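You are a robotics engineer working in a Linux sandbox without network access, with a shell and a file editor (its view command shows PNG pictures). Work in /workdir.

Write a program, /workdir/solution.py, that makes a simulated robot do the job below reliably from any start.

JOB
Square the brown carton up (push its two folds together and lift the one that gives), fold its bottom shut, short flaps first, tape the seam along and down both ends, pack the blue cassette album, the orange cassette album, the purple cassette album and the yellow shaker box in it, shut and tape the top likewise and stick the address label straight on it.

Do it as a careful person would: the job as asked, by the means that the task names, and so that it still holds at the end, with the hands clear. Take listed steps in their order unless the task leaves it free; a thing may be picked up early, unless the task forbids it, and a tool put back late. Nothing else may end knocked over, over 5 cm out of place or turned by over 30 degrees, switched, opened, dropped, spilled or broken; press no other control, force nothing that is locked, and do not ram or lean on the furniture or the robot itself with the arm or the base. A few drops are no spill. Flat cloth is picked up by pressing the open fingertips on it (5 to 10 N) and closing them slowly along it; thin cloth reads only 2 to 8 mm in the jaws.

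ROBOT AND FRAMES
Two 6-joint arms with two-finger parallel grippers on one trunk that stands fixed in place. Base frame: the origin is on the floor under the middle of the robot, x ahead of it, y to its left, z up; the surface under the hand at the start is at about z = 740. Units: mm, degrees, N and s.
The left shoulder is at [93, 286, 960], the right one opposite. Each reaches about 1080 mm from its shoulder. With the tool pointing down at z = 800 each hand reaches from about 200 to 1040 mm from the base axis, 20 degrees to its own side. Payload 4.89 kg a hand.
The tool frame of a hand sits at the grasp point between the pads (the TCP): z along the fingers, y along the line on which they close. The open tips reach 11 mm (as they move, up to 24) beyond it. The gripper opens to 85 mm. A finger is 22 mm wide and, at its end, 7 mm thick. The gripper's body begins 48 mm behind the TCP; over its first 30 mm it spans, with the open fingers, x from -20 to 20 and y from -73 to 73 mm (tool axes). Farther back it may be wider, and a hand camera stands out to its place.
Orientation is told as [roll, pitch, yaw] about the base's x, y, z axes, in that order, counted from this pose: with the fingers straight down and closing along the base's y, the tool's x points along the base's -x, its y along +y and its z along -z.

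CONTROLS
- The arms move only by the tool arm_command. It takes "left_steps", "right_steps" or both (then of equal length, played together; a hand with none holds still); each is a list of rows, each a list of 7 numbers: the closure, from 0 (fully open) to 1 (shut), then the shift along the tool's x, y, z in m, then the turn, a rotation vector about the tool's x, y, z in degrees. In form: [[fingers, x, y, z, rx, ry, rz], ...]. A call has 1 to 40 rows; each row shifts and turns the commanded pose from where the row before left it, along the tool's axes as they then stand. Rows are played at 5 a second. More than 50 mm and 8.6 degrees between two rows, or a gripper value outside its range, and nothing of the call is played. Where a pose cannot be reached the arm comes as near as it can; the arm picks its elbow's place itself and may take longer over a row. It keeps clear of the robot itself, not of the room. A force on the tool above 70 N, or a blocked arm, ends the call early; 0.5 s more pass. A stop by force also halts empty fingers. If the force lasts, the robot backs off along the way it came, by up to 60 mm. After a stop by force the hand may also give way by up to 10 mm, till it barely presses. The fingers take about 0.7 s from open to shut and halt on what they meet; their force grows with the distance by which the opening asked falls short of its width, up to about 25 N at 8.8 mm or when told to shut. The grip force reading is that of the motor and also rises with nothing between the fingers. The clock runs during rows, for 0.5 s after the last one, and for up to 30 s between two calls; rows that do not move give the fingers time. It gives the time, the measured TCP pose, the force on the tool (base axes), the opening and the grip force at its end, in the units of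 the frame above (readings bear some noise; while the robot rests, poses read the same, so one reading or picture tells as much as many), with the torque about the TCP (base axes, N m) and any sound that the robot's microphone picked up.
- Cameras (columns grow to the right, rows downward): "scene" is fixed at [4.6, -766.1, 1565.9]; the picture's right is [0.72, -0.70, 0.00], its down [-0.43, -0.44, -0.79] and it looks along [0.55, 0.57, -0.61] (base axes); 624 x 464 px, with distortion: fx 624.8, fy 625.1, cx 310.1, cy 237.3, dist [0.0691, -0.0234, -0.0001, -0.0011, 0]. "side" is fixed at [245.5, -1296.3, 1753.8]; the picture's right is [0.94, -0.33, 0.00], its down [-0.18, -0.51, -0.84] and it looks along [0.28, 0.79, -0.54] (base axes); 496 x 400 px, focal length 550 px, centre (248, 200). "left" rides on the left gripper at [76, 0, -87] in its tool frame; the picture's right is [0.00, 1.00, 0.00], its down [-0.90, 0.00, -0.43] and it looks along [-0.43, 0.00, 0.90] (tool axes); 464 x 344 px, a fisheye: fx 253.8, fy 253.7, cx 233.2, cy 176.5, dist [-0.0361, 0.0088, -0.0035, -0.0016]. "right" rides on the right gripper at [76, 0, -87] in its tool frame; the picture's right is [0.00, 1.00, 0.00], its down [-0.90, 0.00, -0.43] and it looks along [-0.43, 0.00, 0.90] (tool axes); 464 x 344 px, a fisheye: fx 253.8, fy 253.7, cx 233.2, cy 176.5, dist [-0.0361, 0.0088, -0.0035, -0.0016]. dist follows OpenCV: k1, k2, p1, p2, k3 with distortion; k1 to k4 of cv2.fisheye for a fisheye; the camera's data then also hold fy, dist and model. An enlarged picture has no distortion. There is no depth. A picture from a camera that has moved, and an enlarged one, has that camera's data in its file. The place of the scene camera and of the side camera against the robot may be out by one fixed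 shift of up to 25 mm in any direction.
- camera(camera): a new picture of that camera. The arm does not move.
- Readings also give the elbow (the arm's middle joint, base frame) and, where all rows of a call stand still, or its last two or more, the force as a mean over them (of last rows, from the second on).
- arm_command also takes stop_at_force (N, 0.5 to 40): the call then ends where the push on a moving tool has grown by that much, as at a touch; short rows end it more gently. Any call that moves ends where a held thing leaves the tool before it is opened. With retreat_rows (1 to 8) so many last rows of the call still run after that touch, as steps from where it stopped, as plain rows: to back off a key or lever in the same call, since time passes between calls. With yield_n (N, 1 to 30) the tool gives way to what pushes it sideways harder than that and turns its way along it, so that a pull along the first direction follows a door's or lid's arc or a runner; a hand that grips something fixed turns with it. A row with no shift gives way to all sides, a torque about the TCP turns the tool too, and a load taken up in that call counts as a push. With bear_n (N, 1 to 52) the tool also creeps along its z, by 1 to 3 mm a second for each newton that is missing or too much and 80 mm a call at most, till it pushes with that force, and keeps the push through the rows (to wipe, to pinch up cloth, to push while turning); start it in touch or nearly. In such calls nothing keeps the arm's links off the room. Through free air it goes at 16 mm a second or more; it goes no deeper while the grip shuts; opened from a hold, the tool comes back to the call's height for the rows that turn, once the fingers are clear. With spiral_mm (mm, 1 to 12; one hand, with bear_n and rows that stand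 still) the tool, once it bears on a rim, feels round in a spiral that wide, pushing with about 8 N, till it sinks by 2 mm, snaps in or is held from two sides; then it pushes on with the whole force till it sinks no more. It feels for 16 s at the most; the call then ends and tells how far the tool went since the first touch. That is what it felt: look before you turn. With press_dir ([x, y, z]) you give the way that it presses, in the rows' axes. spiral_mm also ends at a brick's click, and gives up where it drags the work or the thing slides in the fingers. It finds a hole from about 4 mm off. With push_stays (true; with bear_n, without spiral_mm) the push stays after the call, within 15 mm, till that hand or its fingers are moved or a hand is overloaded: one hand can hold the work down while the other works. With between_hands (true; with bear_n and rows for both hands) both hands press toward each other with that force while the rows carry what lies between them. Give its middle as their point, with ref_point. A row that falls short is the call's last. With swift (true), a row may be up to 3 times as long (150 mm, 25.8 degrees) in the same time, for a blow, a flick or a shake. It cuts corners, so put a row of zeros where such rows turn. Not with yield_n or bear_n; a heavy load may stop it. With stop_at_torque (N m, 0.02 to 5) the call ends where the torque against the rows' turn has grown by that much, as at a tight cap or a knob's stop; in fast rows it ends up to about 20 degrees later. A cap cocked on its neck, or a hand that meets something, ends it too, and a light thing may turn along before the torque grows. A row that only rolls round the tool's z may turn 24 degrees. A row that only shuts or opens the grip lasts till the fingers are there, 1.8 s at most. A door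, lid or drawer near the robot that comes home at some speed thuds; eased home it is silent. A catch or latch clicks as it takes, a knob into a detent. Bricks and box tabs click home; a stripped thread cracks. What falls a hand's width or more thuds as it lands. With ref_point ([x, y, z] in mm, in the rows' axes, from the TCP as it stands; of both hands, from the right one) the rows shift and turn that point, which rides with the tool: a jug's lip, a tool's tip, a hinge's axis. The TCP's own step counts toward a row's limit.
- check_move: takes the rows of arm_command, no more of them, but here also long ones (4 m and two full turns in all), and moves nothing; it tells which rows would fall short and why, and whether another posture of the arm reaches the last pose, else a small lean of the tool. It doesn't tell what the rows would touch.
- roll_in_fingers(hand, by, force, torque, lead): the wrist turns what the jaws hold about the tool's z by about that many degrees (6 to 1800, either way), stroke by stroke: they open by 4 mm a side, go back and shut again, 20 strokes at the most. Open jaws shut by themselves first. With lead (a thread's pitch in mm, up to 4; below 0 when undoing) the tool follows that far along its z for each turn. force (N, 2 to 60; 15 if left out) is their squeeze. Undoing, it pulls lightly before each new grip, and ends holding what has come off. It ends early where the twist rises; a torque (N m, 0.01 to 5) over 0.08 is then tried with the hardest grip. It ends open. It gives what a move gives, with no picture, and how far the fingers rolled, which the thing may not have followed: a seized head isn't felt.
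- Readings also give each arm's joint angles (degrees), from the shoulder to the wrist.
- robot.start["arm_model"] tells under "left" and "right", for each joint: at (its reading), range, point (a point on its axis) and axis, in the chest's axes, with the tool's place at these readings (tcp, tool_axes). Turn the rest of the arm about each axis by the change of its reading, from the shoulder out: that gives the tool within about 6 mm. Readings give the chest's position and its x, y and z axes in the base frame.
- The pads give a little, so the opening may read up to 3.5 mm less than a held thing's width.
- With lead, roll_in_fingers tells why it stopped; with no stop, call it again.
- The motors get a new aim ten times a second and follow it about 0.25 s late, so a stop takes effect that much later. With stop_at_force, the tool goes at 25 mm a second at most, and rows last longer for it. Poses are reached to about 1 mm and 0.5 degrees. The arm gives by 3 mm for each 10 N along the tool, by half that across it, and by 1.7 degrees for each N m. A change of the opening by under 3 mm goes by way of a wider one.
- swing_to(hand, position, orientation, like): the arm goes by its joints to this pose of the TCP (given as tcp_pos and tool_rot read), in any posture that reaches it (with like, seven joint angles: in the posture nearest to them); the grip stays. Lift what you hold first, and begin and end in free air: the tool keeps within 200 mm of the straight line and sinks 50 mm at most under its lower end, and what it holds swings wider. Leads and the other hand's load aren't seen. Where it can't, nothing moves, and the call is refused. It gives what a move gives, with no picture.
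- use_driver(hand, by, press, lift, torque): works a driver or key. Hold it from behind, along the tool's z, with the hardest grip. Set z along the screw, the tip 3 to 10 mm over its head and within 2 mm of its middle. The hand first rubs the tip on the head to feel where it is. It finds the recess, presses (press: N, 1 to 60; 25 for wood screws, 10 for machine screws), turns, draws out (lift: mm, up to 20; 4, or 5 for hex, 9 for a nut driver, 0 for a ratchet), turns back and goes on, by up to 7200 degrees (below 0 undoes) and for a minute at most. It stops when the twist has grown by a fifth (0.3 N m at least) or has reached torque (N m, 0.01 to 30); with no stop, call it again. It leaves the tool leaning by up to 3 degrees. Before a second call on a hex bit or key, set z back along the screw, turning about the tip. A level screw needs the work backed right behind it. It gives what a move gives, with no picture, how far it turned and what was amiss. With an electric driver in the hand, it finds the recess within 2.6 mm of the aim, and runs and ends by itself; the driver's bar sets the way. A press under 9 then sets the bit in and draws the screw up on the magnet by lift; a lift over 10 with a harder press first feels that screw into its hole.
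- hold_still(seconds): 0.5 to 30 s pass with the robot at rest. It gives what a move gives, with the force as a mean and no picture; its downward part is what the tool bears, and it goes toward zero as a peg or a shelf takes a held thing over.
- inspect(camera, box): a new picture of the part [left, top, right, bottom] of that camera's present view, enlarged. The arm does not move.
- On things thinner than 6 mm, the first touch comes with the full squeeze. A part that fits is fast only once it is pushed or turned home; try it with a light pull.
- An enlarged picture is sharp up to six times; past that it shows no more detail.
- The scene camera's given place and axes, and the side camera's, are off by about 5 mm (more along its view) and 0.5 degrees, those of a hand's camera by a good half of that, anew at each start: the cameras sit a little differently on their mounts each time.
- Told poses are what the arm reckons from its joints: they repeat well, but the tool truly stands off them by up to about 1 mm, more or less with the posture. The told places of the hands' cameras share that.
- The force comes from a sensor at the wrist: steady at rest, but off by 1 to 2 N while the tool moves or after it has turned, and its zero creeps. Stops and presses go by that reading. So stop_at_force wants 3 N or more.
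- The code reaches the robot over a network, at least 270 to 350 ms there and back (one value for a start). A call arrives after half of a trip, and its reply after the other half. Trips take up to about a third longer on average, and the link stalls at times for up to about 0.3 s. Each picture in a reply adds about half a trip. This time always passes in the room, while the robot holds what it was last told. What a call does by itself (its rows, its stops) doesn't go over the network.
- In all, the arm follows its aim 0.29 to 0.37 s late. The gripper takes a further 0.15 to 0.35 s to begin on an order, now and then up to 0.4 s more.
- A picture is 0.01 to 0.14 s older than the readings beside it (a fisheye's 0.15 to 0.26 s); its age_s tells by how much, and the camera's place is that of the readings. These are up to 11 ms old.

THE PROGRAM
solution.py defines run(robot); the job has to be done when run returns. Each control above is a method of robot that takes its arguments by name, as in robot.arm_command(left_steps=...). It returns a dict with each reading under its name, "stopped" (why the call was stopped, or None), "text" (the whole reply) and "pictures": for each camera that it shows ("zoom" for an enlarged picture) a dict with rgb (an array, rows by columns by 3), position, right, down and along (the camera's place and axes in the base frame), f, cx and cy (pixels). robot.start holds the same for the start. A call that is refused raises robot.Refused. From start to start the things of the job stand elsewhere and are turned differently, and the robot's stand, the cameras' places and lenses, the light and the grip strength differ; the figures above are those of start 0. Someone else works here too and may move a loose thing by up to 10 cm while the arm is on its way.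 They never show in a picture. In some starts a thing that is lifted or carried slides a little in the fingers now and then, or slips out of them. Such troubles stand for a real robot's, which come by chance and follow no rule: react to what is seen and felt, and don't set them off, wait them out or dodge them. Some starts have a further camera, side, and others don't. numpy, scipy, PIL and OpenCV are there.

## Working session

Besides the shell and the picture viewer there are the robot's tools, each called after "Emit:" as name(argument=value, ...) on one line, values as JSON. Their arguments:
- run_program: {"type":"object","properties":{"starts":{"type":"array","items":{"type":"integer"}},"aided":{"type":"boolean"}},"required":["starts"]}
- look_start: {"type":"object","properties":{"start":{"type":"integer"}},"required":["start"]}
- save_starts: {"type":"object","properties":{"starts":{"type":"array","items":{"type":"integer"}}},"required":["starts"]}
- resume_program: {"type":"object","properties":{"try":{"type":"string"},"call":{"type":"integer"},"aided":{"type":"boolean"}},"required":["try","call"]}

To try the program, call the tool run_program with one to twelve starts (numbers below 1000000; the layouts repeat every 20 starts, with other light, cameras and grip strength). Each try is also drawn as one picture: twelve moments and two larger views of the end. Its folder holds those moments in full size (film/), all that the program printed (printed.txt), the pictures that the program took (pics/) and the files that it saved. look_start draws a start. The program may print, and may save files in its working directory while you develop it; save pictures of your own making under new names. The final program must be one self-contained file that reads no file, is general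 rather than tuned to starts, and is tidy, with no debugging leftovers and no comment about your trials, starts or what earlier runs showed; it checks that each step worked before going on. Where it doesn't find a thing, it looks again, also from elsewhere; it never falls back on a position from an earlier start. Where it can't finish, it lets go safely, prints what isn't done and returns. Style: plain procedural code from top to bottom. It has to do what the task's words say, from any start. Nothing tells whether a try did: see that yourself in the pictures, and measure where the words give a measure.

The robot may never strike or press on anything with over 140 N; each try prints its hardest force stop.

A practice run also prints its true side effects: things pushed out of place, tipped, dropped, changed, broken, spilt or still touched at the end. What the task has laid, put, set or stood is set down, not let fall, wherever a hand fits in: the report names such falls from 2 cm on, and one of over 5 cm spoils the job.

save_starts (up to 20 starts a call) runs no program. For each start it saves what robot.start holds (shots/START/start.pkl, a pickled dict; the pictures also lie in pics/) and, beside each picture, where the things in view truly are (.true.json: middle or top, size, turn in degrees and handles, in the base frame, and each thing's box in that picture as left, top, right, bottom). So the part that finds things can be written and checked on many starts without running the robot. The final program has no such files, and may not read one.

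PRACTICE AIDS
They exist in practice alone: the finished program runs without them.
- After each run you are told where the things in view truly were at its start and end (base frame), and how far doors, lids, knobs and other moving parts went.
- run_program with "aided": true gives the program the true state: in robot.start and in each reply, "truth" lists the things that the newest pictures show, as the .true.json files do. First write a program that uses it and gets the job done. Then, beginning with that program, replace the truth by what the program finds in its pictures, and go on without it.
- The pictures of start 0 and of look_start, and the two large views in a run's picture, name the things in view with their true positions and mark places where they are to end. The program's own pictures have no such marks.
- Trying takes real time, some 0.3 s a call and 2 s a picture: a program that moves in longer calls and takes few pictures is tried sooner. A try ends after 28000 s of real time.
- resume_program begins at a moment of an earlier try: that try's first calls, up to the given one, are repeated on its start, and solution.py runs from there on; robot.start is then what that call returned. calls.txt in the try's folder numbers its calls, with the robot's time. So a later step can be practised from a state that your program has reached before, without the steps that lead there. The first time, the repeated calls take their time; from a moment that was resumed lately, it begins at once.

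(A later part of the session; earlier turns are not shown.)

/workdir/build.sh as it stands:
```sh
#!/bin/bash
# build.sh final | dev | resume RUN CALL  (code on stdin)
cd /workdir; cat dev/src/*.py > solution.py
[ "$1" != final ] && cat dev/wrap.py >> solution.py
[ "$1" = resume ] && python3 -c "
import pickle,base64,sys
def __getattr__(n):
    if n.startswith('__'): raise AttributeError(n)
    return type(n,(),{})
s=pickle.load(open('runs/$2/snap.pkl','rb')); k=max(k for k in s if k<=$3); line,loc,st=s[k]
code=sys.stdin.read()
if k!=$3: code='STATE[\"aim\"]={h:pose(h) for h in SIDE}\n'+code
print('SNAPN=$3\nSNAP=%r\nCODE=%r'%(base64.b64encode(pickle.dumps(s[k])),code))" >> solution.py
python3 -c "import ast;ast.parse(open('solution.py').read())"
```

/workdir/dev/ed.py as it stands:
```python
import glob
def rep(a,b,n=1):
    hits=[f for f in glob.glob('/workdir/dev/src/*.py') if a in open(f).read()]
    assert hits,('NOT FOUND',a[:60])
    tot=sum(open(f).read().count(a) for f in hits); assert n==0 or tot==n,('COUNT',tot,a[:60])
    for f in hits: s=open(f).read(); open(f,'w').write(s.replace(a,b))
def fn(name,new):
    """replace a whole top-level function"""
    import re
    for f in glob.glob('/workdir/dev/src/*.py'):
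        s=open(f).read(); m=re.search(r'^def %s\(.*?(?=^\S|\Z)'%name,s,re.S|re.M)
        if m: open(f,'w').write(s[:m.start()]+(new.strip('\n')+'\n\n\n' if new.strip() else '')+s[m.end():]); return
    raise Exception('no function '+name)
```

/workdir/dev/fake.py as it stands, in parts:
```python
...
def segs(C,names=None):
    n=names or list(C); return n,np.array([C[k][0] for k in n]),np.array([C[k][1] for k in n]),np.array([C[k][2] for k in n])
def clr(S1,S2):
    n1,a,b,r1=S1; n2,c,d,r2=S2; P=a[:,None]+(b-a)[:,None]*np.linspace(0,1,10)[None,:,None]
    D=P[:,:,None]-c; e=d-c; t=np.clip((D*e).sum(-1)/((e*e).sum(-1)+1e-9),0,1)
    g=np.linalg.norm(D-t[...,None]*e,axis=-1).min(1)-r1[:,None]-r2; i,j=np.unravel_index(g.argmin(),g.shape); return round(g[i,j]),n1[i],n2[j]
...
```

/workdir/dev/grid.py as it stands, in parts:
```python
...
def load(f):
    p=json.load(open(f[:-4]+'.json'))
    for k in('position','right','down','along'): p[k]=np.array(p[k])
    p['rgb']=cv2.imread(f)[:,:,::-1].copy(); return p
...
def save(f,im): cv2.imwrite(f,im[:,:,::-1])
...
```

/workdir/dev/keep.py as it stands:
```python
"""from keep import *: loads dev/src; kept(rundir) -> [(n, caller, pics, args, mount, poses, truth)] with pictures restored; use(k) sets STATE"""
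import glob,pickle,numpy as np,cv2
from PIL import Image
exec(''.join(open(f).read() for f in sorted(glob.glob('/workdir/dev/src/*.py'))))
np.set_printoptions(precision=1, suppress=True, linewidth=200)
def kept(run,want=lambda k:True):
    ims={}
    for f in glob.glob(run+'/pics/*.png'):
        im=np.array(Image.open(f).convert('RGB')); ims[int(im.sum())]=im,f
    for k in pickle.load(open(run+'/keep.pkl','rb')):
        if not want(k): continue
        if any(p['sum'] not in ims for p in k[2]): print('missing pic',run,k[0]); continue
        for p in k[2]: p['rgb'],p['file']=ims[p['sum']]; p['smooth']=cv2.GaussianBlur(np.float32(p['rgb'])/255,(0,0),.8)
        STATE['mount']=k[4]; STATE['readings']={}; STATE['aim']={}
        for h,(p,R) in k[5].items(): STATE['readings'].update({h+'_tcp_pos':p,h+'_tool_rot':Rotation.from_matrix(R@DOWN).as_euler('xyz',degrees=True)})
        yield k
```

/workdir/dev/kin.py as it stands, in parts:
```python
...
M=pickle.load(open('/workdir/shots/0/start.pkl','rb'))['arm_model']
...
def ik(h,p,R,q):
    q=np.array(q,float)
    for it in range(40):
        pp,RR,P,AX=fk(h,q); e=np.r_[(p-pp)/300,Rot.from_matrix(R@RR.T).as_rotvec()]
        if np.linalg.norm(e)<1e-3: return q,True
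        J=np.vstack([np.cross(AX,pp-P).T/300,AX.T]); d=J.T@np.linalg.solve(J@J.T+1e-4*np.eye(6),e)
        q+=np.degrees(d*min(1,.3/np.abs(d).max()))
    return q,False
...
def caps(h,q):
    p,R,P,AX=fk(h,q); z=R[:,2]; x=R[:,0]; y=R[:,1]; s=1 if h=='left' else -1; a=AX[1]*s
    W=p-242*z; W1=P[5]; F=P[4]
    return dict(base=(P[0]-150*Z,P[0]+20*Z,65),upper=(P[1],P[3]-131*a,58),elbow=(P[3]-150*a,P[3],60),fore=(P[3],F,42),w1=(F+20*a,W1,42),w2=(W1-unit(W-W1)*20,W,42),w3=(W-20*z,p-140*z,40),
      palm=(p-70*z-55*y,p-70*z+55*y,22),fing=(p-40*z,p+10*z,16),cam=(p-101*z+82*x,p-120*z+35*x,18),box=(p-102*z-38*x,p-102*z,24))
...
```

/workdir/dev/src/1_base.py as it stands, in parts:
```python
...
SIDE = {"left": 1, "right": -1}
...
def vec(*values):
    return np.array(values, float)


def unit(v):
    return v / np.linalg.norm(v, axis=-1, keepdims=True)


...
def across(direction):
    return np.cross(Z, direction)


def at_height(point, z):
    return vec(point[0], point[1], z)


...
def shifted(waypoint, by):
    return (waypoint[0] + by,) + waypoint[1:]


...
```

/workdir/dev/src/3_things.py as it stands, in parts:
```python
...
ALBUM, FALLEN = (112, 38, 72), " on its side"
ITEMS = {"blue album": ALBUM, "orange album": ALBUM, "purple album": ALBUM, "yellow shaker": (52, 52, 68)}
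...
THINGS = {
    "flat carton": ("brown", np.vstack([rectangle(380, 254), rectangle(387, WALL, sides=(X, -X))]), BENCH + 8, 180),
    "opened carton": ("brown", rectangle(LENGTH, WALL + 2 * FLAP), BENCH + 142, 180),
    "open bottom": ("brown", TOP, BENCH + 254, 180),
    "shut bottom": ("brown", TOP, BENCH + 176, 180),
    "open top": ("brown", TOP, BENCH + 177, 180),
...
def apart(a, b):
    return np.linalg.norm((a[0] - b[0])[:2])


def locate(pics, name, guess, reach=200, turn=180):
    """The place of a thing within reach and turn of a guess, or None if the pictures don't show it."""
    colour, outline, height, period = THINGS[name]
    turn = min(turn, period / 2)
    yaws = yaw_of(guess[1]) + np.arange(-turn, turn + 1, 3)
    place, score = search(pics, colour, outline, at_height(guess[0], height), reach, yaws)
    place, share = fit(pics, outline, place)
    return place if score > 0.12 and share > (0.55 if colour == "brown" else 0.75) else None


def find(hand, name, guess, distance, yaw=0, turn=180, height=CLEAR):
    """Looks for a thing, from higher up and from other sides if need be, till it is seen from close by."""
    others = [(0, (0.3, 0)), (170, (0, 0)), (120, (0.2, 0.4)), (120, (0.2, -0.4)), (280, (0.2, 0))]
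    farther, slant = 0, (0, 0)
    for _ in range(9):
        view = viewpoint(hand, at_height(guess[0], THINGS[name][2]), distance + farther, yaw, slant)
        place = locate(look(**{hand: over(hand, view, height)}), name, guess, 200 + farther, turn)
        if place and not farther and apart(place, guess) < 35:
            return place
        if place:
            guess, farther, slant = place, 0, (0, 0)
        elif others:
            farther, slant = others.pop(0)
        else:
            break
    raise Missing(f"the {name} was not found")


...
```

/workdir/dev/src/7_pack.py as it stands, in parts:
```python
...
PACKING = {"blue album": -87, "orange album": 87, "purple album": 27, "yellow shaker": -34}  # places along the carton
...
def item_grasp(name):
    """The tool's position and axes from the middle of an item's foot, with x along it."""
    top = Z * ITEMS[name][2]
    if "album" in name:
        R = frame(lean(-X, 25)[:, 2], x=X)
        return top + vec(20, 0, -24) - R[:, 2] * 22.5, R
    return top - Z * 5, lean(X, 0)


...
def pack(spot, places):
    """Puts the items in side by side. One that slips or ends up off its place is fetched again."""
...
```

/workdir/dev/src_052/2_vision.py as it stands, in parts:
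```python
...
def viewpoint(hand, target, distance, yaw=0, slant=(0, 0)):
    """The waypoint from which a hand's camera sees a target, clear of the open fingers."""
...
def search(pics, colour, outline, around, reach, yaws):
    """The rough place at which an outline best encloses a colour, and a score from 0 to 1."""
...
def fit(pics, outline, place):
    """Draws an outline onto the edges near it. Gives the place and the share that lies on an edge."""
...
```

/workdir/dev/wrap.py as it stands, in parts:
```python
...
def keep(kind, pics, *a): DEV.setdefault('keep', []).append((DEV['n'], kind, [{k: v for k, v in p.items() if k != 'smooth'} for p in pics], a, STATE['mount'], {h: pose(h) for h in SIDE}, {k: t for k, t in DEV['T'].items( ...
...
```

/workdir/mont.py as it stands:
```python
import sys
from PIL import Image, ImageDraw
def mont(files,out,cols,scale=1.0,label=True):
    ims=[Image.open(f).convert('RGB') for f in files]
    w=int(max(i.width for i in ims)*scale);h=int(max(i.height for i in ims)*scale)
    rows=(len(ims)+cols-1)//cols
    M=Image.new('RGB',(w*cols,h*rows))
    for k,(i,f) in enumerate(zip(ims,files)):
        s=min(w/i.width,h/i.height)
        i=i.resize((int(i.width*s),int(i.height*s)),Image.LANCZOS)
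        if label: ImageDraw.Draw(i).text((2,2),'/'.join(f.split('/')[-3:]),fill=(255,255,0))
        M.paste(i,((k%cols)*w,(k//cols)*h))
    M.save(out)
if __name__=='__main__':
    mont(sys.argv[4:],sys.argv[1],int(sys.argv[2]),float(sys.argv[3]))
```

View /tmp/m.png

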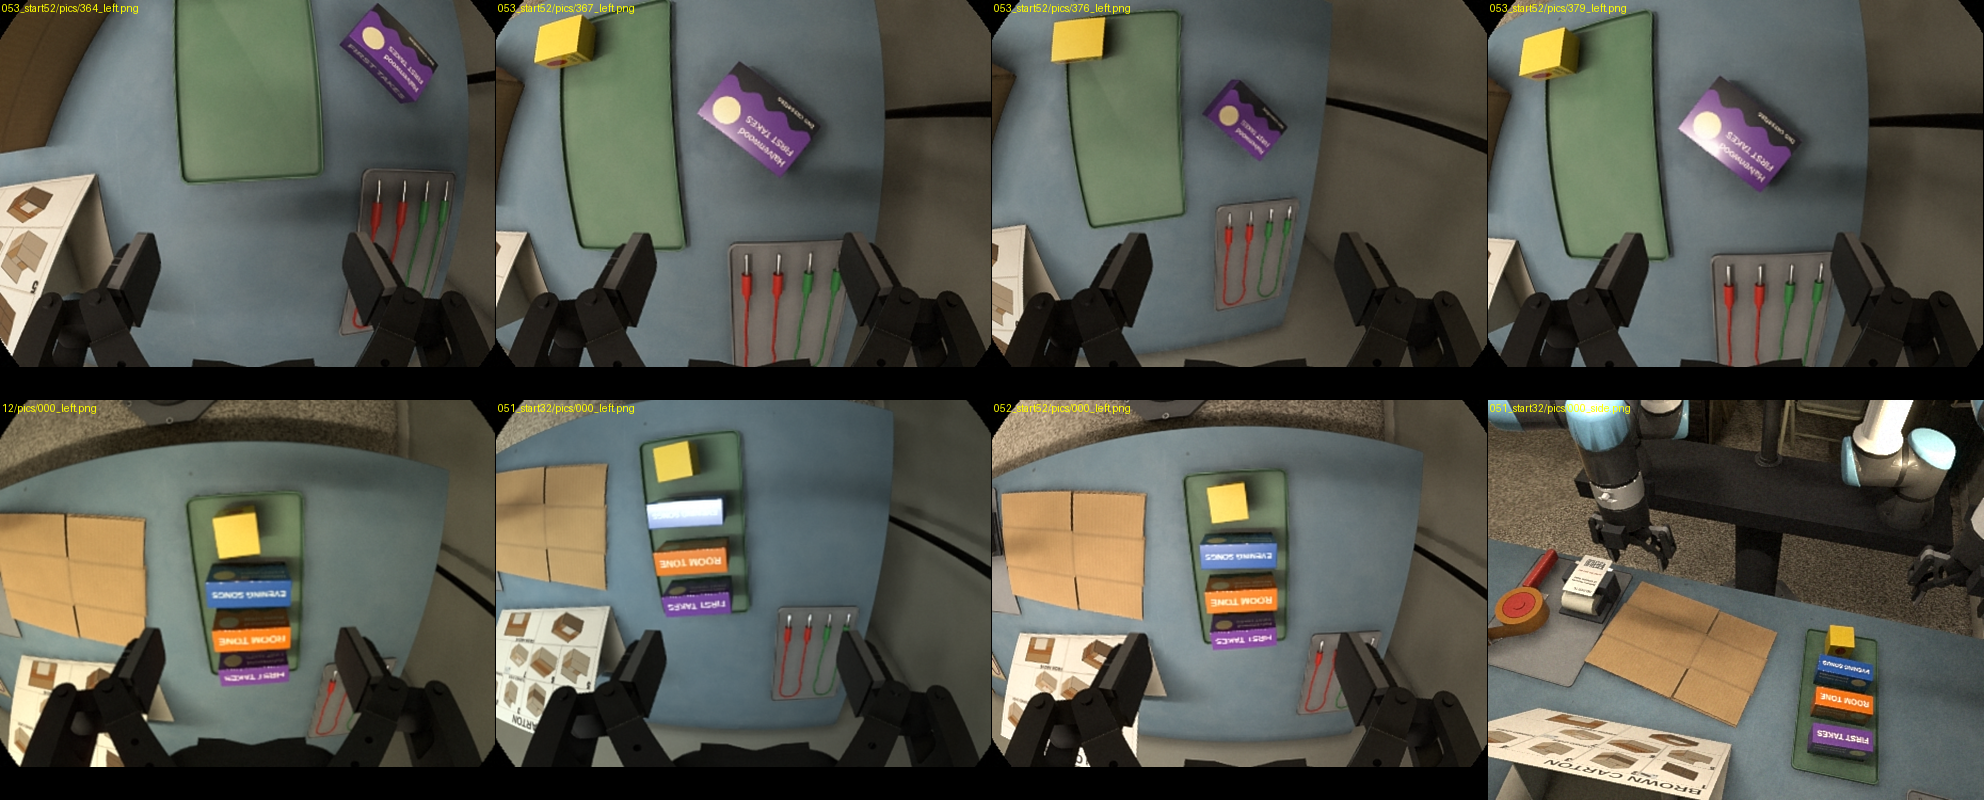

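```bash
cd /workdir; sed -n 1,60p dev/off.py | cut -c1-220; python3 - <<'E'
import json,glob
for s in range(20):
    T={}
    for f in glob.glob(f'/workdir/shots/{s}/pics/*.true.json'):
        j=json.load(open(f)); j=j if isinstance(j,list) else j.get('things',j)
        for t in j:
            if 'plug' in t['name']: T.setdefault(t['name'].split()[0],set()).add(tuple(int(v) for v in t['centre'][:2]))
    print(s,{k:max(v,key=lambda p:p[1]) for k,v in T.items() if k in('green','purple')},end='; ')
E
```

```text
"""offline reach check of dev/src over the layouts: python3 dev/off.py [starts]"""
import sys,glob,warnings,pickle,os; warnings.simplefilter('ignore'); sys.path.insert(0,'/workdir/dev')
import numpy as np, lay, fake, grid, inspect
src=''.join(open(f).read() for f in sorted(glob.glob('/workdir/dev/src/*.py')))
LOW=('arm_command','move','travel','grip','look','call','press','hold_down','stroke','find','find_carton','flag')
def flag(s,kind,val,info=''):
    f=sys._getframe(1)
    while f.f_code.co_name in LOW: f=f.f_back
    k=(f.f_code.co_name,f.f_lineno,kind)
    if k not in s.log or val<s.log[k][0]: s.log[k]=(val,info)
fake.Fake.flag=flag
def worst(log):
    w={}
    for k,v in log.items():
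        if (k[0],k[2]) not in w or v[0]<w[k[0],k[2]][1][0]: w[k[0],k[2]]=(k,v)
    return [x for x in w.values() if not('hits' in x[0][2] and 'feeder' not in x[0][2] and x[1][0]>3)]
def one(s):
    G={}; exec(compile(src,'sol','exec'),G); globals().update({k:v for k,v in G.items() if k[0]!='_'})
    L=lay.layout(s); T=L['T']; c=at_height(L['c'],748); e=heading(L['yaw'])
    def mk(h):
        p=grid.load(f'/workdir/shots/{s}/pics/000_{h}.png'); p.update(hand=h,axes=np.column_stack([p['right'],p['down'],p['along']]),smooth=cv2.GaussianBlur(np.float32(p['rgb'])/255,(0,0),.8)); return p
    STATE['mount']={h:np.zeros(6) for h in SIDE}; pics=[mk('left'),mk('right')]
    lab=T.get('address label'); lab=(vec(*lab['centre']),heading(lab['yaw']+90)) if lab else G['locate'](pics,'label',(c-300*Y,X),300,45)
    E=min(lab[0][0]-110,c[0]-165)
    P={'flat carton':(c,e),'label':lab,'tape gun':(lab[0]-lab[1]*12-across(lab[1])*155,lab[1])}
    boxes=[('feeder',lab[0]+lab[1]*26-38*Z,rot(Z,yaw_of(lab[1])),vec(59,58,37))]
    for k in range(5): boxes.append(('leaflet',vec(E+395+96,c[1],740+26+53*k),np.eye(3),vec(96-19*(k+.5),260,26)))
    for n,t in T.items():
        if 'album' in n or 'shaker' in n:
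            P[n.replace(' cassette','').replace(' box','')]=(vec(*t['centre']),heading(t['yaw'])); boxes.append((n.split()[0],vec(*t['centre']),rot(Z,t['yaw']),vec(*t['size'])/2))
    o=P['orange album']; v=across(o[1])
    for n,k in(('blue album',-74),('purple album',74),('yellow shaker',-152)): P.setdefault(n,(o[0]+v*k,o[1]))
    def bare(pics,g,ring):
        im=np.uint8((g[...,0]>E)&~((g[...,0]>E+395)&(abs(g[...,1]-c[1])<240)))
        for poly in(L['ot'],lay.rect(lab[0]+85*lab[1]-72*across(lab[1]),yaw_of(lab[1]),(340,280))): cv2.fillPoly(im,[np.int32(((poly-g[0,0,:2])/2)[:,::-1].round())],0)
        return im>0
    st={}
    def locate(pics,name,guess,*a):
        if name=='flat carton' and st.get('open'): return None
        p=P.get(name,guess); return at_height(p[0],THINGS[name][2]),p[1]
    def wrapf(n,after):
        f=G[n]
        def g(*a,**k): r=f(*a,**k); after(r,*a); return r
        G[n]=g
    def slid(r,a,b): P['flat carton']=b; st['slide']=((b[0]-a[0])[:2],round(yaw_of(b[1])-yaw_of(a[1])))
    wrapf('slide_flat',slid); wrapf('open_carton',lambda *a:st.update(open=1)); wrapf('work_place',lambda r,*a:st.update(spot=r[0][:2]))
    def picked(r,n,*a): R.boxes=[b for b in R.boxes if b[0]!=n.split()[0]]
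    wrapf('pick_item',picked)
    def force(h):
        f=sys._getframe(1); n=f.f_code.co_name; l=f.f_locals
        if n=='open_carton' and 'zero' in l: return -l['carton'][1]*28*SIDE[h]
        if n=='turn_over' and 'zero' in l: return -across(l['carton'][1])*8*SIDE[h]
        if n=='stroke' and 'zero' in l: return l['out']*7
        return np.zeros(3)
    def opening(h):
        f=sys._getframe(1); n=f.f_code.co_name
        return f.f_locals.get('width') or 1
    G.update(tape_contrast=lambda *a:1,picture=lambda h:None,calibrate=lambda p:0,search=lambda *a:((c,e),1),locate=locate,bare_bench=bare,force=force,opening=opening,press=lambda *a,**k:0,see_grasp=lambda:gun_grasp(30+s
    G.update({k:(lambda *a,**k:True) for k in G if k.startswith('is_') and k!='is_taped'})
    R=fake.Fake(boxes=boxes); R.q={h:np.array(pickle.load(open(f'/workdir/shots/{s}/start.pkl','rb'))[h+'_joint angles'],float) for h in SIDE}; R.cmd={h:fake.fk(h,R.q[h])[:2] for h in SIDE}; R.start=R.reply()
0 {}; 1 {}; 2 {}; 3 {}; 4 {}; 5 {}; 6 {}; 7 {}; 8 {}; 9 {}; 10 {}; 11 {}; 12 {}; 13 {}; 14 {}; 15 {}; 16 {}; 17 {}; 18 {}; 19 {}; 
```

```bash
cd /workdir; sed -n 1,45p dev/fake.py | cut -c1-200; python3 - <<'E'
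import pickle,glob
L={}
for r in sorted(glob.glob('/workdir/runs/0*')):
    try: K=pickle.load(open(r+'/keep.pkl','rb'))
    except Exception: continue
    s=int(r.split('start')[1])%20
    for k in K:
        for n,t in k[6].items():
            if 'plug' in n: L.setdefault(s,{}).setdefault(n[0],set()).add(tuple(int(v) for v in t['centre'][:2]))
for s in sorted(L): print(s,{k:max(v,key=lambda p:p[1]) for k,v in L[s].items() if k in 'gp'},end='; ')
E
```

```text
"""offline stand-in: kinematics and clearance only"""
import sys; sys.path.insert(0,'/workdir/dev')
import numpy as np, kin, pickle, inspect
from kin import fk,ik,caps,M,Rot,R2rpy,A,Z
def segs(C,names=None):
    n=names or list(C); return n,np.array([C[k][0] for k in n]),np.array([C[k][1] for k in n]),np.array([C[k][2] for k in n])
def clr(S1,S2):
    n1,a,b,r1=S1; n2,c,d,r2=S2; P=a[:,None]+(b-a)[:,None]*np.linspace(0,1,10)[None,:,None]
    D=P[:,:,None]-c; e=d-c; t=np.clip((D*e).sum(-1)/((e*e).sum(-1)+1e-9),0,1)
    g=np.linalg.norm(D-t[...,None]*e,axis=-1).min(1)-r1[:,None]-r2; i,j=np.unravel_index(g.argmin(),g.shape); return round(g[i,j]),n1[i],n2[j]
ARM=['base','upper','elbow','fore','w1','w2','w3']; HAND=['palm','fing','cam','box']
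class Fake:
    class Refused(Exception): pass
    def __init__(s,q=None,boxes=()):
        s.q={h:np.array((q or {}).get(h,M[h]['at']),float) for h in M}; s.cmd={h:fk(h,s.q[h])[:2] for h in M}; s.g={h:0 for h in M}; s.t=0; s.log={}; s.boxes=list(boxes); s.calls=0
        s.start=s.reply()
    def reply(s):
        r={'clock':s.t,'stopped':None,'text':'','pictures':{},'truth':[],'arm_model':M}
        for h in M: r|={h+'_tcp_pos':list(s.cmd[h][0]),h+'_tool_rot':list(R2rpy(s.cmd[h][1])),h+'_force':[0,0,0],h+'_torque':[0,0,0],h+'_opening':85.3*(1-s.g[h]),h+'_grasp_force':0,h+'_joint angles':l
        return r
    def flag(s,kind,val,info=''):
        fr=[f for f in inspect.stack(0)[2:] if f.function not in('arm_command','move','go','travel','grip','<module>','at','play','glide','touch')][0]
        k=(fr.function,fr.lineno,kind)
        if k not in s.log or val<s.log[k][0]: s.log[k]=(val,info)
    def arm_command(s,left_steps=None,right_steps=None,**kw):
        W={h:w for h,w in(('left',left_steps),('right',right_steps)) if w}; n=len(next(iter(W.values()))); s.t+=n*.2+.9; s.calls+=1
        for i in range(n):
            for h,w in W.items():
                r=np.array(w[i]); assert np.linalg.norm(r[1:4])<=.05 and np.linalg.norm(r[4:])<=8.6 and 0<=r[0]<=1,r
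                p,R=s.cmd[h]; s.cmd[h]=(p+R@r[1:4]*1000,R@Rot.from_rotvec(np.radians(r[4:])).as_matrix()); s.g[h]=r[0]
                q,ok=ik(h,*s.cmd[h],s.q[h]); rg=np.array(M[h]['range']); m=np.minimum(q-rg[:,0],rg[:,1]-q); m[2]=99; m[3]=min(q[3]-12,rg[3,1]-q[3])
                if not ok: s.flag(h+' unreachable',-1,s.cmd[h][0].round()); continue
                if m.min()<0: s.flag(h+' joint %d'%(m.argmin()+1),round(m.min()),s.cmd[h][0].round())
                if np.abs(q-s.q[h]).max()>30: s.flag(h+' jump',-round(np.abs(q-s.q[h]).max()),q.round())
                s.q[h]=q
            if i%2 and i<n-1: continue
            C={h:caps(h,s.q[h]) for h in M}
            c=clr(segs(C['left'],ARM),segs(C['right'],ARM))
            if c[0]<48: s.flag('arms',c[0],c[1:])
            c=clr(segs(C['left']),segs(C['right']))
            if c[0]<8: s.flag('hands',c[0],c[1:])
            for h in W:
                c=min(clr(segs(C[h],['base','upper']),segs(C[h],['w1','w2','w3','palm','cam'])),clr(segs(C[h],['fore']),segs(C[h],['w3','palm','cam','fing'])))
                if c[0]<(38 if c[1]!='fore' else 25): s.flag(h+' self',c[0],c[1:])
                nm,a,b,r=segs(C[h],['fore','w1','w2','w3','palm','cam','box']); P=a[:,None]+(b-a)[:,None]*np.linspace(0,1,8)[None,:,None]
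0 {'p': (938, -620), 'g': (938, 561)}; 1 {'p': (738, -670), 'g': (738, 511)}; 3 {'p': (938, -520), 'g': (938, 701)}; 4 {'p': (888, -570), 'g': (888, 611)}; 5 {'p': (888, -519), 'g': (888, 702)}; 6 {'p': (888, -620), 'g': (888, 601)}; 7 {'p': (938, -470), 'g': (938, 751)}; 8 {'p': (738, -469), 'g': (738, 711)}; 9 {'p': (788, -519), 'g': (788, 702)}; 10 {'p': (888, -470), 'g': (888, 751)}; 11 {'p': (788, -520), 'g': (788, 701)}; 12 {'p': (838, -620), 'g': (838, 601)}; 13 {'p': (738, -520), 'g': (738, 661)}; 14 {'p': (938, -620), 'g': (938, 601)}; 15 {'p': (838, -570)}; 16 {'p': (838, -470), 'g': (838, 751)}; 17 {'p': (788, -470), 'g': (788, 711)}; 18 {'p': (938, -570), 'g': (938, 651)}; 19 {'p': (738, -469), 'g': (738, 752)}; 
```

```bash
cd /workdir; cat > dev/lamp.py <<'E'
import sys,json; sys.path.insert(0,'/workdir/dev')
from keep import *
import fake,kin
def ray(f,u,v):
    j=json.load(open(f.replace('.png','.json'))); K=np.array([[j['f'],0,j['cx']],[0,j['fy'],j['cy']],[0,0,1]])
    x=cv2.fisheye.undistortPoints(np.float64([[[u,v]]]),K,np.float64(j['dist']))[0,0]
    return vec(*j['position']),x[0]*vec(*j['right'])+x[1]*vec(*j['down'])+vec(*j['along'])
R=[ray('runs/053_start52/pics/364_left.png',480,77),ray('runs/053_start52/pics/367_left.png',420,113),ray('runs/053_start52/pics/376_left.png',370,110),ray('runs/053_start52/pics/379_left.png',420,120),ray('runs/052_start52/pics/000_left.png',450,137)]
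A=np.array([unit(across(d))[:2] for p,d in R]); b=np.array([a@p[:2] for a,(p,d) in zip(A,R)]); pole=np.linalg.lstsq(A,b,rcond=None)[0]; print(pole,A@pole-b)
OFF={0:(938,-620),1:(738,-670),3:(938,-520),4:(888,-570),5:(888,-519),6:(888,-620),7:(938,-470),8:(738,-469),9:(788,-519),10:(888,-470),11:(788,-520),12:(838,-620),13:(738,-520),14:(938,-620),15:(838,-570),16:(838,-470),17:(788,-470),18:(938,-570),19:(738,-469)}
def gap(p,Rr,pole,q):
    q,ok=kin.ik('left',p,Rr,q); C=kin.caps('left',q)
    return fake.clr(fake.segs(C),(['l'],np.array([[*pole,700.]]),np.array([[*pole,1700.]]),np.zeros(1))),q
q0=np.array(kin.M['left']['at'],float)
print('contact',gap(vec(649,572,1048),viewpoint('left',vec(639,490,782),400,0,(.17,-.35))[1],pole,q0)[0])
def __getattr__(n):
    if n.startswith('__'): raise AttributeError(n)
    return type(n,(),{})
for run in sys.argv[1:]:
    s=int(run.split('start')[1])%20
    if s not in OFF: continue
    S=pickle.load(open(run+'/snap.pkl','rb')); q=q0; best=(1e9,)
    for n in sorted(S):
        if 'left' not in S[n][2].get('aim',{}): continue
        g,q=gap(*S[n][2]['aim']['left'],pole+vec(*OFF[s])-vec(*OFF[12]),q); best=min(best,(*g[:2],n))
    print(run,best)
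E
OMP_NUM_THREADS=1 python3 dev/lamp.py runs/046_start1 runs/052_start{40,52,50,44,55} runs/046_start14 runs/051_start{6,38,3,13,9,8,19} runs/046_start{5,16}
```

```text
[599.2 895. ] [-11.7   6.4  15.5   5.  -15.8]
contact (156, 'w1', 'l')
runs/046_start1 (230, 'w1', 9)
runs/052_start40 (234, 'w1', 9)
runs/052_start52 (258, 'w1', 9)
runs/052_start50 (263, 'w1', 9)
runs/052_start44 (264, 'w1', 9)
runs/052_start55 (213, 'w1', 9)
runs/046_start14 (254, 'w1', 9)
runs/051_start6 (250, 'w1', 9)
runs/051_start38 (228, 'w1', 9)
runs/051_start3 (264, 'w1', 9)
runs/051_start13 (249, 'w1', 9)
runs/051_start9 (249, 'w1', 9)
runs/051_start8 (299, 'w1', 9)
runs/051_start19 (275, 'w1', 9)
runs/046_start5 (268, 'w1', 9)
runs/046_start16 (296, 'w1', 9)
```

```bash
cd /workdir; python3 - <<'E'
import re,glob,collections
S=collections.defaultdict(list)
for r in glob.glob('runs/05[12]*')+glob.glob('runs/046*'):
    seen=set()
    for l in open(r+'/log.txt'):
        m=re.match(r'\s+LOC (.*?) (ok|NONE) .* s(\S+) q(\S+)',l)
        if m:
            n=m[1]; sv=n not in seen and n.split()[0] not in('open','opened','shut','stuck'); seen.add(n)
            if m[2]=='ok': S[n,sv].append((float(m[3]),float(m[4])))
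for k,v in sorted(S.items()): print(k,len(v),'s',sorted(a for a,b in v)[:3],'q',sorted(b for a,b in v)[:4])
E
```

```text
('blue album', False) 37 s [0.13, 0.13, 0.14] q [0.76, 0.78, 0.8, 0.8]
('blue album', True) 29 s [0.32, 0.32, 0.34] q [0.84, 0.84, 0.89, 0.89]
('flat carton', False) 50 s [0.67, 0.68, 0.71] q [0.62, 0.64, 0.64, 0.66]
('flat carton', True) 29 s [0.76, 0.77, 0.79] q [0.79, 0.79, 0.8, 0.8]
('label', False) 32 s [0.36, 0.37, 0.39] q [0.99, 0.99, 0.99, 0.99]
('label', True) 29 s [0.39, 0.41, 0.42] q [0.94, 0.94, 0.94, 0.95]
('open bottom', False) 58 s [0.68, 0.72, 0.72] q [0.56, 0.61, 0.63, 0.64]
('open top', False) 152 s [0.7, 0.76, 0.77] q [0.57, 0.7, 0.7, 0.71]
('opened carton', False) 29 s [0.58, 0.59, 0.6] q [0.58, 0.58, 0.58, 0.59]
('orange album', False) 27 s [0.33, 0.34, 0.34] q [1.0, 1.0, 1.0, 1.0]
('orange album', True) 29 s [0.47, 0.49, 0.49] q [0.94, 0.95, 0.96, 0.96]
('purple album', False) 31 s [0.22, 0.27, 0.29] q [0.76, 0.79, 0.89, 0.99]
('purple album', True) 29 s [0.27, 0.33, 0.33] q [0.79, 0.8, 0.81, 0.81]
('shut bottom', False) 87 s [0.47, 0.48, 0.49] q [0.67, 0.72, 0.72, 0.72]
('shut top', False) 110 s [0.55, 0.56, 0.57] q [0.61, 0.65, 0.68, 0.69]
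('stuck label', False) 21 s [0.42, 0.43, 0.43] q [1.0, 1.0, 1.0, 1.0]
('tape gun', False) 53 s [0.54, 0.55, 0.56] q [0.84, 0.86, 0.91, 0.92]
('tape gun', True) 29 s [0.42, 0.42, 0.43] q [0.76, 0.79, 0.8, 0.81]
('yellow shaker', False) 26 s [0.62, 0.66, 0.67] q [1.0, 1.0, 1.0, 1.0]
('yellow shaker', True) 29 s [0.39, 0.49, 0.49] q [0.92, 0.94, 0.94, 0.95]
```

```bash
cd /workdir; grep -h "LOC.*NONE" runs/05[12]*/log.txt runs/046*/log.txt | grep -v album | grep -o "LOC [a-z]* [a-z]*\| s0.* q[0-9.]*" | paste - - | sort | uniq | awk '{printf "%s %s %s; ",$2,$4,$5}'; echo; grep "LOC \(blue\|purple\) album ok.* q0.[78]" runs/05[12]*/log.txt runs/046*/log.txt -n | awk -F: '$2>30' | cut -c6-120; grep -h "LOC opened" runs/05[12]*/log.txt runs/046*/log.txt | grep -o " s0.* q[0-9.]*\( err.*\] [-0-9.]*\)\?" | sort -k2 | head -12 | tr '\n' ';'
```

```text
flat s0.25 q0.22; flat s0.27 q0.22; flat s0.27 q0.27; flat s0.28 q0.36; flat s0.33 q0.26; flat s0.33 q0.28; flat s0.33 q0.35; flat s0.34 q0.31; flat s0.34 q0.32; flat s0.35 q0.25; flat s0.35 q0.49; flat s0.36 q0.34; flat s0.36 q0.39; flat s0.38 q0.28; flat s0.38 q0.41; flat s0.38 q0.46; flat s0.38 q0.50; flat s0.38 q0.55; flat s0.39 q0.37; flat s0.39 q0.42; flat s0.39 q0.45; flat s0.39 q0.46; flat s0.39 q0.49; flat s0.39 q0.54; flat s0.40 q0.36; flat s0.40 q0.44; flat s0.42 q0.47; flat s0.47 q0.44; open s0.78 q0.52; stuck s0.25 q0.41; stuck s0.29 q0.32; stuck s0.30 q0.36; stuck s0.33 q0.51; stuck s0.33 q0.55; stuck s0.34 q0.51; 
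052_start47/log.txt:207:   LOC purple album ok [983.4 454.1] 83.6 s0.41 q0.89  
046_start12/log.txt:205:   LOC blue album ok [676.  -52.7] -117.6 s0.41 q0.78 err [ 1.  -5.7] 0.4 
046_start12/log.txt:211:   LOC blue album ok [677.8 -44.1] -117.3 s0.51 q0.80 err [2.8 2.9] 0.7 
046_start12/log.txt:230:   LOC blue album ok [687.9 -36. ] -116.9 s0.28 q0.80 err [1.9 3. ] 0.1 
046_start15/log.txt:223:   LOC blue album ok [690.4   1.5] 61.2 s0.13 q0.76 err [1.4 0.5] 0.2 
046_start15/log.txt:233:   LOC blue album ok [690.1   1.8] 60.6 s0.14 q0.85 err [1.1 0.8] 0.6 
046_start18/log.txt:239:   LOC purple album ok [604.4  34.2] 62.2 s0.40 q0.76 err [ 3.4 -3.8] 0.2 
046_start6/log.txt:332:   LOC purple album ok [608.4   3.1] -117.5 s0.44 q0.79 err [4.4 0.1] 0.5 
 s0.59 q0.58; s0.60 q0.58 err [-1.9  0.1] 0.1; s0.58 q0.58 err [-2.6 -1. ] 0.2; s0.60 q0.59 err [-1.8 -1.4] -0.2; s0.65 q0.60 err [-1.7  0.3] -0.1; s0.64 q0.63; s0.63 q0.69; s0.63 q0.72; s0.66 q0.72 err [-0.2 -0.7] -0.4; s0.66 q0.73 err [-0.4 -1.3] -0.8; s0.65 q0.74 err [-0.3 -2. ] -0.5; s0.67 q0.83;
```

```bash
cd /workdir; cat > dev/margins.py <<'E'
import re,sys,collections
S=collections.defaultdict(list)
for r in sys.argv[1:]:
    for l in open(r+'/log.txt'):
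        m=re.match(r'\s+LOC (.*?) (ok|NONE) .* s(\S+) q(\S+)',l)
        if m and m[1].split()[0] in('flat','open','opened','shut'): S[m[1],m[2]].append((round(float(m[3])+float(m[4]),2),float(m[3])))
for k,v in sorted(S.items()): print(k,len(v),sorted(v,reverse=k[1]=='NONE')[:4])
E
python3 dev/margins.py runs/05[12]* runs/046*; grep "LOC open .* q0.[56]" runs/05[12]*/log.txt runs/046*/log.txt | cut -c6-110; cat > /tmp/p.py <<'E'
import sys; sys.path.insert(0,'/workdir/dev')
from keep import *
def best(pics,name,guess,reach):
    colour, outline, height, period = THINGS[name]
    place,s=search(pics,colour,outline,at_height(guess[0],height),reach,np.arange(0,period,3))
    f=[fit(pics,outline,shifted(place,across(place[1])*by)) for by in (0,-10,10,-20,20)]
    return s,f
for k in kept('/workdir/runs/053_start52',lambda k:k[1]=='find' and ('album' in k[3][0] or 'shaker' in k[3][0])):
    name=k[3][0].replace(FALLEN,''); c=vec(*[t for n,t in k[6].items() if n.startswith(name.split()[0]) and 'plug' not in n][0]['centre']); out='%d %s z%.0f d%.0f/%.0f'%(k[0],name[:3],c[2],apart((c,),(vec(*k[2][0]['position']),)),k[2][0]['position'][2])
    for n in (name,name+FALLEN):
        s,f=best(k[2],n,k[3][1],k[3][2]); b=max(f,key=lambda x:x[1]); out+=' | s%.2f q0 %.2f best %.2f e%.0f'%(s,f[0][1],b[1],apart(b[0],(c,)))
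    print(out)
E
python3 /tmp/p.py
```

```text
('flat carton', 'NONE') 29 [(0.93, 0.39), (0.93, 0.38), (0.91, 0.47), (0.89, 0.42)]
('flat carton', 'ok') 79 [(1.33, 0.71), (1.39, 0.67), (1.41, 0.71), (1.42, 0.68)]
('open bottom', 'NONE') 1 [(1.3, 0.78)]
('open bottom', 'ok') 58 [(1.28, 0.72), (1.39, 0.75), (1.44, 0.83), (1.47, 0.77)]
('open top', 'ok') 152 [(1.27, 0.7), (1.47, 0.77), (1.49, 0.77), (1.5, 0.78)]
('opened carton', 'ok') 29 [(1.16, 0.58), (1.17, 0.59), (1.18, 0.6), (1.19, 0.6)]
('shut bottom', 'ok') 87 [(1.3, 0.48), (1.3, 0.5), (1.33, 0.53), (1.34, 0.5)]
('shut top', 'ok') 110 [(1.32, 0.57), (1.37, 0.63), (1.39, 0.61), (1.4, 0.59)]
051_start32/log.txt:   LOC open top ok [604.6   2.2] 152.3 s0.70 q0.57 err [0.6 1.7] 0.3 bt1 bw92 ft1 lt0
051_start9/log.txt:   LOC open bottom NONE [556.8  59.5] 154.0 s0.78 q0.52 err [-0.2  1. ] -0.0 bb1 bt1 b
051_start9/log.txt:   LOC open bottom ok [557.   60.3] 153.8 s0.72 q0.56 err [-0.   1.8] -0.2 bb1 bw92 fb
052_start43/log.txt:   LOC open bottom ok [609.3  48.9] 91.7 s0.80 q0.67  
052_start44/log.txt:   LOC open bottom ok [630.1   7.1] 152.5 s0.84 q0.68  
052_start57/log.txt:   LOC open bottom ok [553.3  71.9] 151.9 s0.82 q0.65  
046_start1/log.txt:   LOC open bottom ok [551.    1.2] 152.6 s0.83 q0.61 err [1.  1.2] 0.6 bb1 bw90 fb0 l
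046_start10/log.txt:   LOC open bottom ok [631.   91.8] 153.3 s0.75 q0.64 err [-0.5 -1.2] -0.7 bb0 bt0 bw
046_start14/log.txt:   LOC open bottom ok [631.3   0.1] 152.0 s0.87 q0.63 err [ 0.8 -1.4] 0.0 bb0 bt0 bw9
046_start18/log.txt:   LOC open bottom ok [630.8  34.1] 152.3 s0.86 q0.69 err [-0.7  0.1] 0.3 bb-1 bt0 bw
046_start8/log.txt:   LOC open bottom ok [511.1  73.4] 90.5 s0.85 q0.66 err [0.6 3.4] 0.5 bb1 bt2 bw90 fb
166 yel z778 d1/1064 | s0.84 q0 1.00 best 1.00 e0 | s0.64 q0 0.73 best 0.80 e6
180 pur z780 d2/1064 | s0.26 q0 0.53 best 0.53 e59 | s0.19 q0 0.42 best 0.49 e47
183 pur z780 d72/1053 | s0.49 q0 1.00 best 1.00 e0 | s0.25 q0 0.45 best 0.58 e11
216 blu z780 d2/1064 | s0.25 q0 1.00 best 1.00 e1 | s0.17 q0 0.67 best 0.79 e54
234 blu z783 d12/1064 | s0.17 q0 1.00 best 1.00 e0 | s0.12 q0 0.73 best 0.73 e18
254 ora z780 d0/1064 | s0.43 q0 1.00 best 1.00 e0 | s0.30 q0 0.61 best 0.61 e50
270 ora z780 d6/1065 | s0.41 q0 1.00 best 1.00 e1 | s0.30 q0 0.53 best 0.53 e52
290 pur z759 d209/1064 | s0.19 q0 0.45 best 0.66 e56 | s0.32 q0 0.83 best 1.00 e4
293 pur z759 d182/1054 | s0.16 q0 0.58 best 0.74 e34 | s0.19 q0 0.65 best 0.92 e4
296 pur z759 d196/1233 | s0.18 q0 0.66 best 0.76 e13 | s0.24 q0 0.97 best 1.00 e4
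299 pur z759 d315/1152 | s0.14 q0 0.80 best 0.80 e41 | s0.18 q0 0.78 best 0.99 e6
302 pur z759 d41/1065 | s0.25 q0 0.53 best 0.68 e8 | s0.23 q0 0.45 best 0.99 e1
305 pur z759 d114/1152 | s0.13 q0 0.50 best 0.50 e48 | s0.12 q0 0.48 best 0.48 e29
308 pur z759 d108/1334 | s0.20 q0 0.74 best 0.80 e16 | s0.21 q0 0.51 best 0.52 e26
311 pur z759 d9/1064 | s0.21 q0 0.47 best 0.74 e7 | s0.21 q0 0.45 best 0.95 e0
314 pur z759 d209/1064 | s0.18 q0 0.56 best 0.66 e50 | s0.30 q0 0.83 best 0.99 e4
317 pur z759 d20/1064 | s0.26 q0 0.51 best 0.69 e9 | s0.23 q0 0.43 best 0.98 e1
320 pur z759 d67/1053 | s0.19 q0 0.51 best 0.60 e15 | s0.17 q0 0.52 best 0.52 e27
323 pur z759 d20/1234 | s0.26 q0 0.51 best 0.64 e10 | s0.24 q0 0.47 best 0.78 e1
326 pur z759 d170/1149 | s0.22 q0 0.56 best 0.80 e24 | s0.21 q0 0.98 best 0.98 e3
329 pur z759 d4/1064 | s0.22 q0 0.46 best 0.62 e6 | s0.22 q0 0.43 best 0.88 e0
```

```bash
cd /workdir; python3 - <<'E'
import sys; sys.path.insert(0,'dev')
from ed import *
rep('''    place, share = fit(pics, outline, place)
    return place if score > 0.12 and share > (0.55 if colour == "brown" else 0.75) else None
''','''    offsets = (0, -10, 10, -20, 20) if FALLEN in name else (0,)  # the dark band on an album's face misleads the search
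    place, share = max((fit(pics, outline, shifted(place, across(place[1]) * by)) for by in offsets), key=lambda fitted: fitted[1])
    if colour == "brown":
        return place if score + share > 1.05 else None
    return place if score > 0.12 and share > (0.81 if name in ITEMS and len(pics) == 1 else 0.72) else None
''')
rep("(120, (0.2, 0.4)), (120, (0.2, -0.4)), (280, (0.2, 0))]","(0, (0, 0.3)), (120, (0.2, 0.4)), (280, (0.2, 0))]")
rep('''    farther, slant = 0, (0, 0)
    for _ in range(9):
        view = viewpoint(hand, at_height(guess[0], THINGS[name][2]), distance + farther, yaw, slant)''','''    farther, slant = 0, (0, 0)
    for _ in range(10):
        sight = slant[0], slant[1] * SIDE[hand]  # always from the inner side, which keeps the arm over the bench
        view = viewpoint(hand, at_height(guess[0], THINGS[name][2]), distance + farther, yaw, sight)''')
E
grep -n "IS_PACKED True" -B1 runs/053_start52/log.txt | tail -2
./build.sh resume 053_start52 287 <<'E'
for n in ('blue album','orange album'): del PACKING[n]
pack(spot, places)
E
```

```text
139-287 pic left is_packed:1231<pack:1254
140:   IS_PACKED True
```

Emit:
resume_program(try="053_start52", call=287, aided=true)

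```text
start 52: the program ran to its end; ended at 854 s after 46 calls; force stops 0; side effects: to purple is still touched; picture: runs/054_start52/film.png
truly, at the start (base frame, mm): blue cassette album middle [600.0, 306.0, 780.0], turned -89.0 degrees; brown carton inside top [573.0, 25.0, 821.0], turned -99.0 degrees; orange cassette album middle [674.0, 310.0, 780.0], turned -87.0 degrees; purple cassette album middle [748.0, 314.0, 780.0], turned -85.0 degrees; yellow shaker box middle [523.0, 292.0, 778.0], turned -83.0 degrees; address label middle [507.0, -328.0, 819.0], turned -92.0 degrees; brown carton back wall middle [589.0, -134.0, 751.0], turned to 178.0 degrees (shut 90.0, open 0.0); brown carton back top flap middle [676.0, -148.0, 751.0], turned to 0.0 degrees (shut 90.0, open 0.0); brown carton right wall middle [583.0, -172.0, 744.0], turned to 2.0 degrees (shut 90.0, open 0.0); brown carton right top flap middle [666.0, -185.0, 744.0], turned to -0.0 degrees (shut 90.0, open 0.0); label feeder middle [533.0, -328.0, 781.0], turned -92.0 degrees; brown carton back bottom flap middle [503.0, -120.0, 751.0], turned to 0.0 degrees (shut 90.0, open 0.0); brown carton right bottom flap middle [501.0, -158.0, 744.0], turned to -0.0 degrees (shut 90.0, open 0.0); order tray middle [640.0, 308.0, 746.0], turned -87.0 degrees; carton leaflet middle [904.0, -93.0, 873.0], turned -86.0 degrees; brown carton front top flap middle [701.0, 4.0, 742.0], turned to 0.0 degrees (shut 90.0, open 0.0)
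truly, at the end (base frame, mm): brown carton middle [572.0, -69.0, 790.0], turned 149.0 degrees; blue cassette album middle [676.0, -52.0, 784.0], turned -121.0 degrees; brown carton inside top [613.0, -1.0, 748.0], turned 149.0 degrees; orange cassette album middle [533.0, 37.0, 784.0], turned -120.0 degrees; purple cassette album middle [601.0, 61.0, 1060.0], turned 90.0 degrees; yellow shaker box middle [520.0, 245.0, 775.0], turned -87.0 degrees; address label middle [507.0, -328.0, 819.0], turned -92.0 degrees; brown carton front top flap middle [572.0, -69.0, 877.0], turned to 0.2 degrees (shut 90.0, open 0.0); brown carton back top flap middle [650.0, 70.0, 878.0], turned to -1.5 degrees (shut 90.0, open 0.0); brown carton right top flap middle [511.0, 60.0, 874.0], turned to -0.1 degrees (shut 90.0, open 0.0); brown carton left top flap middle [711.0, -61.0, 874.0], turned to -1.4 degrees (shut 90.0, open 0.0); brown carton back wall middle [650.0, 69.0, 791.0], turned to 92.2 degrees (shut 90.0, open 0.0); brown carton right wall middle [511.0, 61.0, 790.0], turned to 87.8 degrees (shut 90.0, open 0.0); brown carton left wall middle [711.0, -60.0, 790.0], turned to 87.8 degrees (shut 90.0, open 0.0); brown carton front bottom flap middle [593.0, -35.0, 742.0], turned to 89.7 degrees (shut 90.0, open 0.0); brown carton back bottom flap middle [629.0, 36.0, 742.0], turned to 89.7 degrees (shut 90.0, open 0.0)
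truly, parts that move: brown carton back wall turns from 90 (shut) to 0 (open) degrees: 178 at the start, 92.2 to 178 on the way, 92.2 at the end; brown carton back top flap turns from 90 (shut) to 0 (open) degrees: 0 at the start, -1.8 to 1.4 on the way, -1.5 at the end; brown carton right wall turns from 90 (shut) to 0 (open) degrees: 2 at the start, 2 to 87.8 on the way, 87.8 at the end; brown carton right top flap turns from 90 (shut) to 0 (open) degrees: -0 at the start, -0.3 to 2.6 on the way, -0.1 at the end; brown carton back bottom flap turns from 90 (shut) to 0 (open) degrees: 0 at the start, 0 to 89.9 on the way, 89.7 at the end; brown carton right bottom flap turns from 90 (shut) to 0 (open) degrees: -0 at the start, -0 to 89.7 on the way, 89.7 at the end; brown carton front top flap turns from 90 (shut) to 0 (open) degrees: 0 at the start, 0 to 0.2 on the way, 0.2 at the end; brown carton left top flap turns from 90 (shut) to 0 (open) degrees: 0.2 at the start, -2.4 to 0.3 on the way, -1.4 at the end
FAIL after call 333 RuntimeError('the purple album could not be handed back') ['<module>:2', 'pack:1251', 'pick_item:1202', 'roll_upright:1182', 'require:97']
calls 333 clock 854.3
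```

```bash
cd /workdir; tail -19 runs/054_start52/log.txt | grep -v " pic " | cut -c1-170; python3 mont.py /tmp/m.png 2 1.3 $(ls runs/054_start52/pics/*left.png | tail -1) runs/054_start52/film/11*; python3 -c "
from PIL import Image
a=Image.open('/tmp/m.png'); b=Image.open('/workdir/runs/054_start52/film.png').crop((640,600,1280,1000)); c=Image.new('RGB',(a.width+640,a.height)); c.paste(a); c.paste(b,(a.width,0)); c.save('/tmp/m.png')"
```

```text
316 804s find:531<find_item:1158 l[693 490 961] F[-0.2 -0.6 -2.2] o85.1
   LOC purple album on its side ok [639.4 493.5] -128.9 s0.22 q0.46 err [0.4 0.5] 0.1 
319 810s pick_item:1195<pack:1251 l[634 485 951] F[ 0.3 -0.2  0.3] o85.1
320 816s pick_item:1196<pack:1251 l[633 486 824] F[-0.2  0.4  0.2] o85.1
   IS_STILL_THERE True
322 819s pick_item:1197<pack:1251 l[633 486 779] F[-0.1 -0.6  0.3] o85.1
323 822s take:247<pick_item:1198 l[633 486 779] F[-0.4 -0.5  2. ] o70.3
324 825s pick_item:1200<pack:1251 l[ 633  485 1026] F[ 0.   0.  -1.8] o70.3
325 834s roll_upright:1175<pick_item:1202 l[ 601   50 1074] F[-1.   0.5  0. ] o70.3 r[ 593 -118 1060] F[1.  2.8 0.2] o85.1
326 836s roll_upright:1175<pick_item:1202 l[ 601   50 1075] F[-0.5  0.5  0.1] o70.3 r[ 593 -118 1060] F[1.3 2.2 0.8] o85.1
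327 839s roll_upright:1176<pick_item:1202 r[ 592    3 1059] F[0.9 2.  0.4] o65.3
328 842s take:247<roll_upright:1177 r[ 592    3 1058] F[ 1.6 -0.4 -0.5] o37.3
329 844s let_go:257<roll_upright:1178 l[ 601   52 1079] F[-0.4  0.5  1.7] o85.1
330 846s roll_upright:1179<pick_item:1202 l[ 600   50 1155] F[-0.4  0.4  1.3] o85.1
331 850s roll_upright:1180<pick_item:1202 r[ 600    3 1051] F[1.4 2.7 0.5] o37.3
332 852s roll_upright:1181<pick_item:1202 l[ 599   49 1093] F[-0.4  0.3  2.1] o65.3
333 854s take:247<roll_upright:1182 l[ 600   50 1093] F[2.4 1.  4.1] o34.0
```

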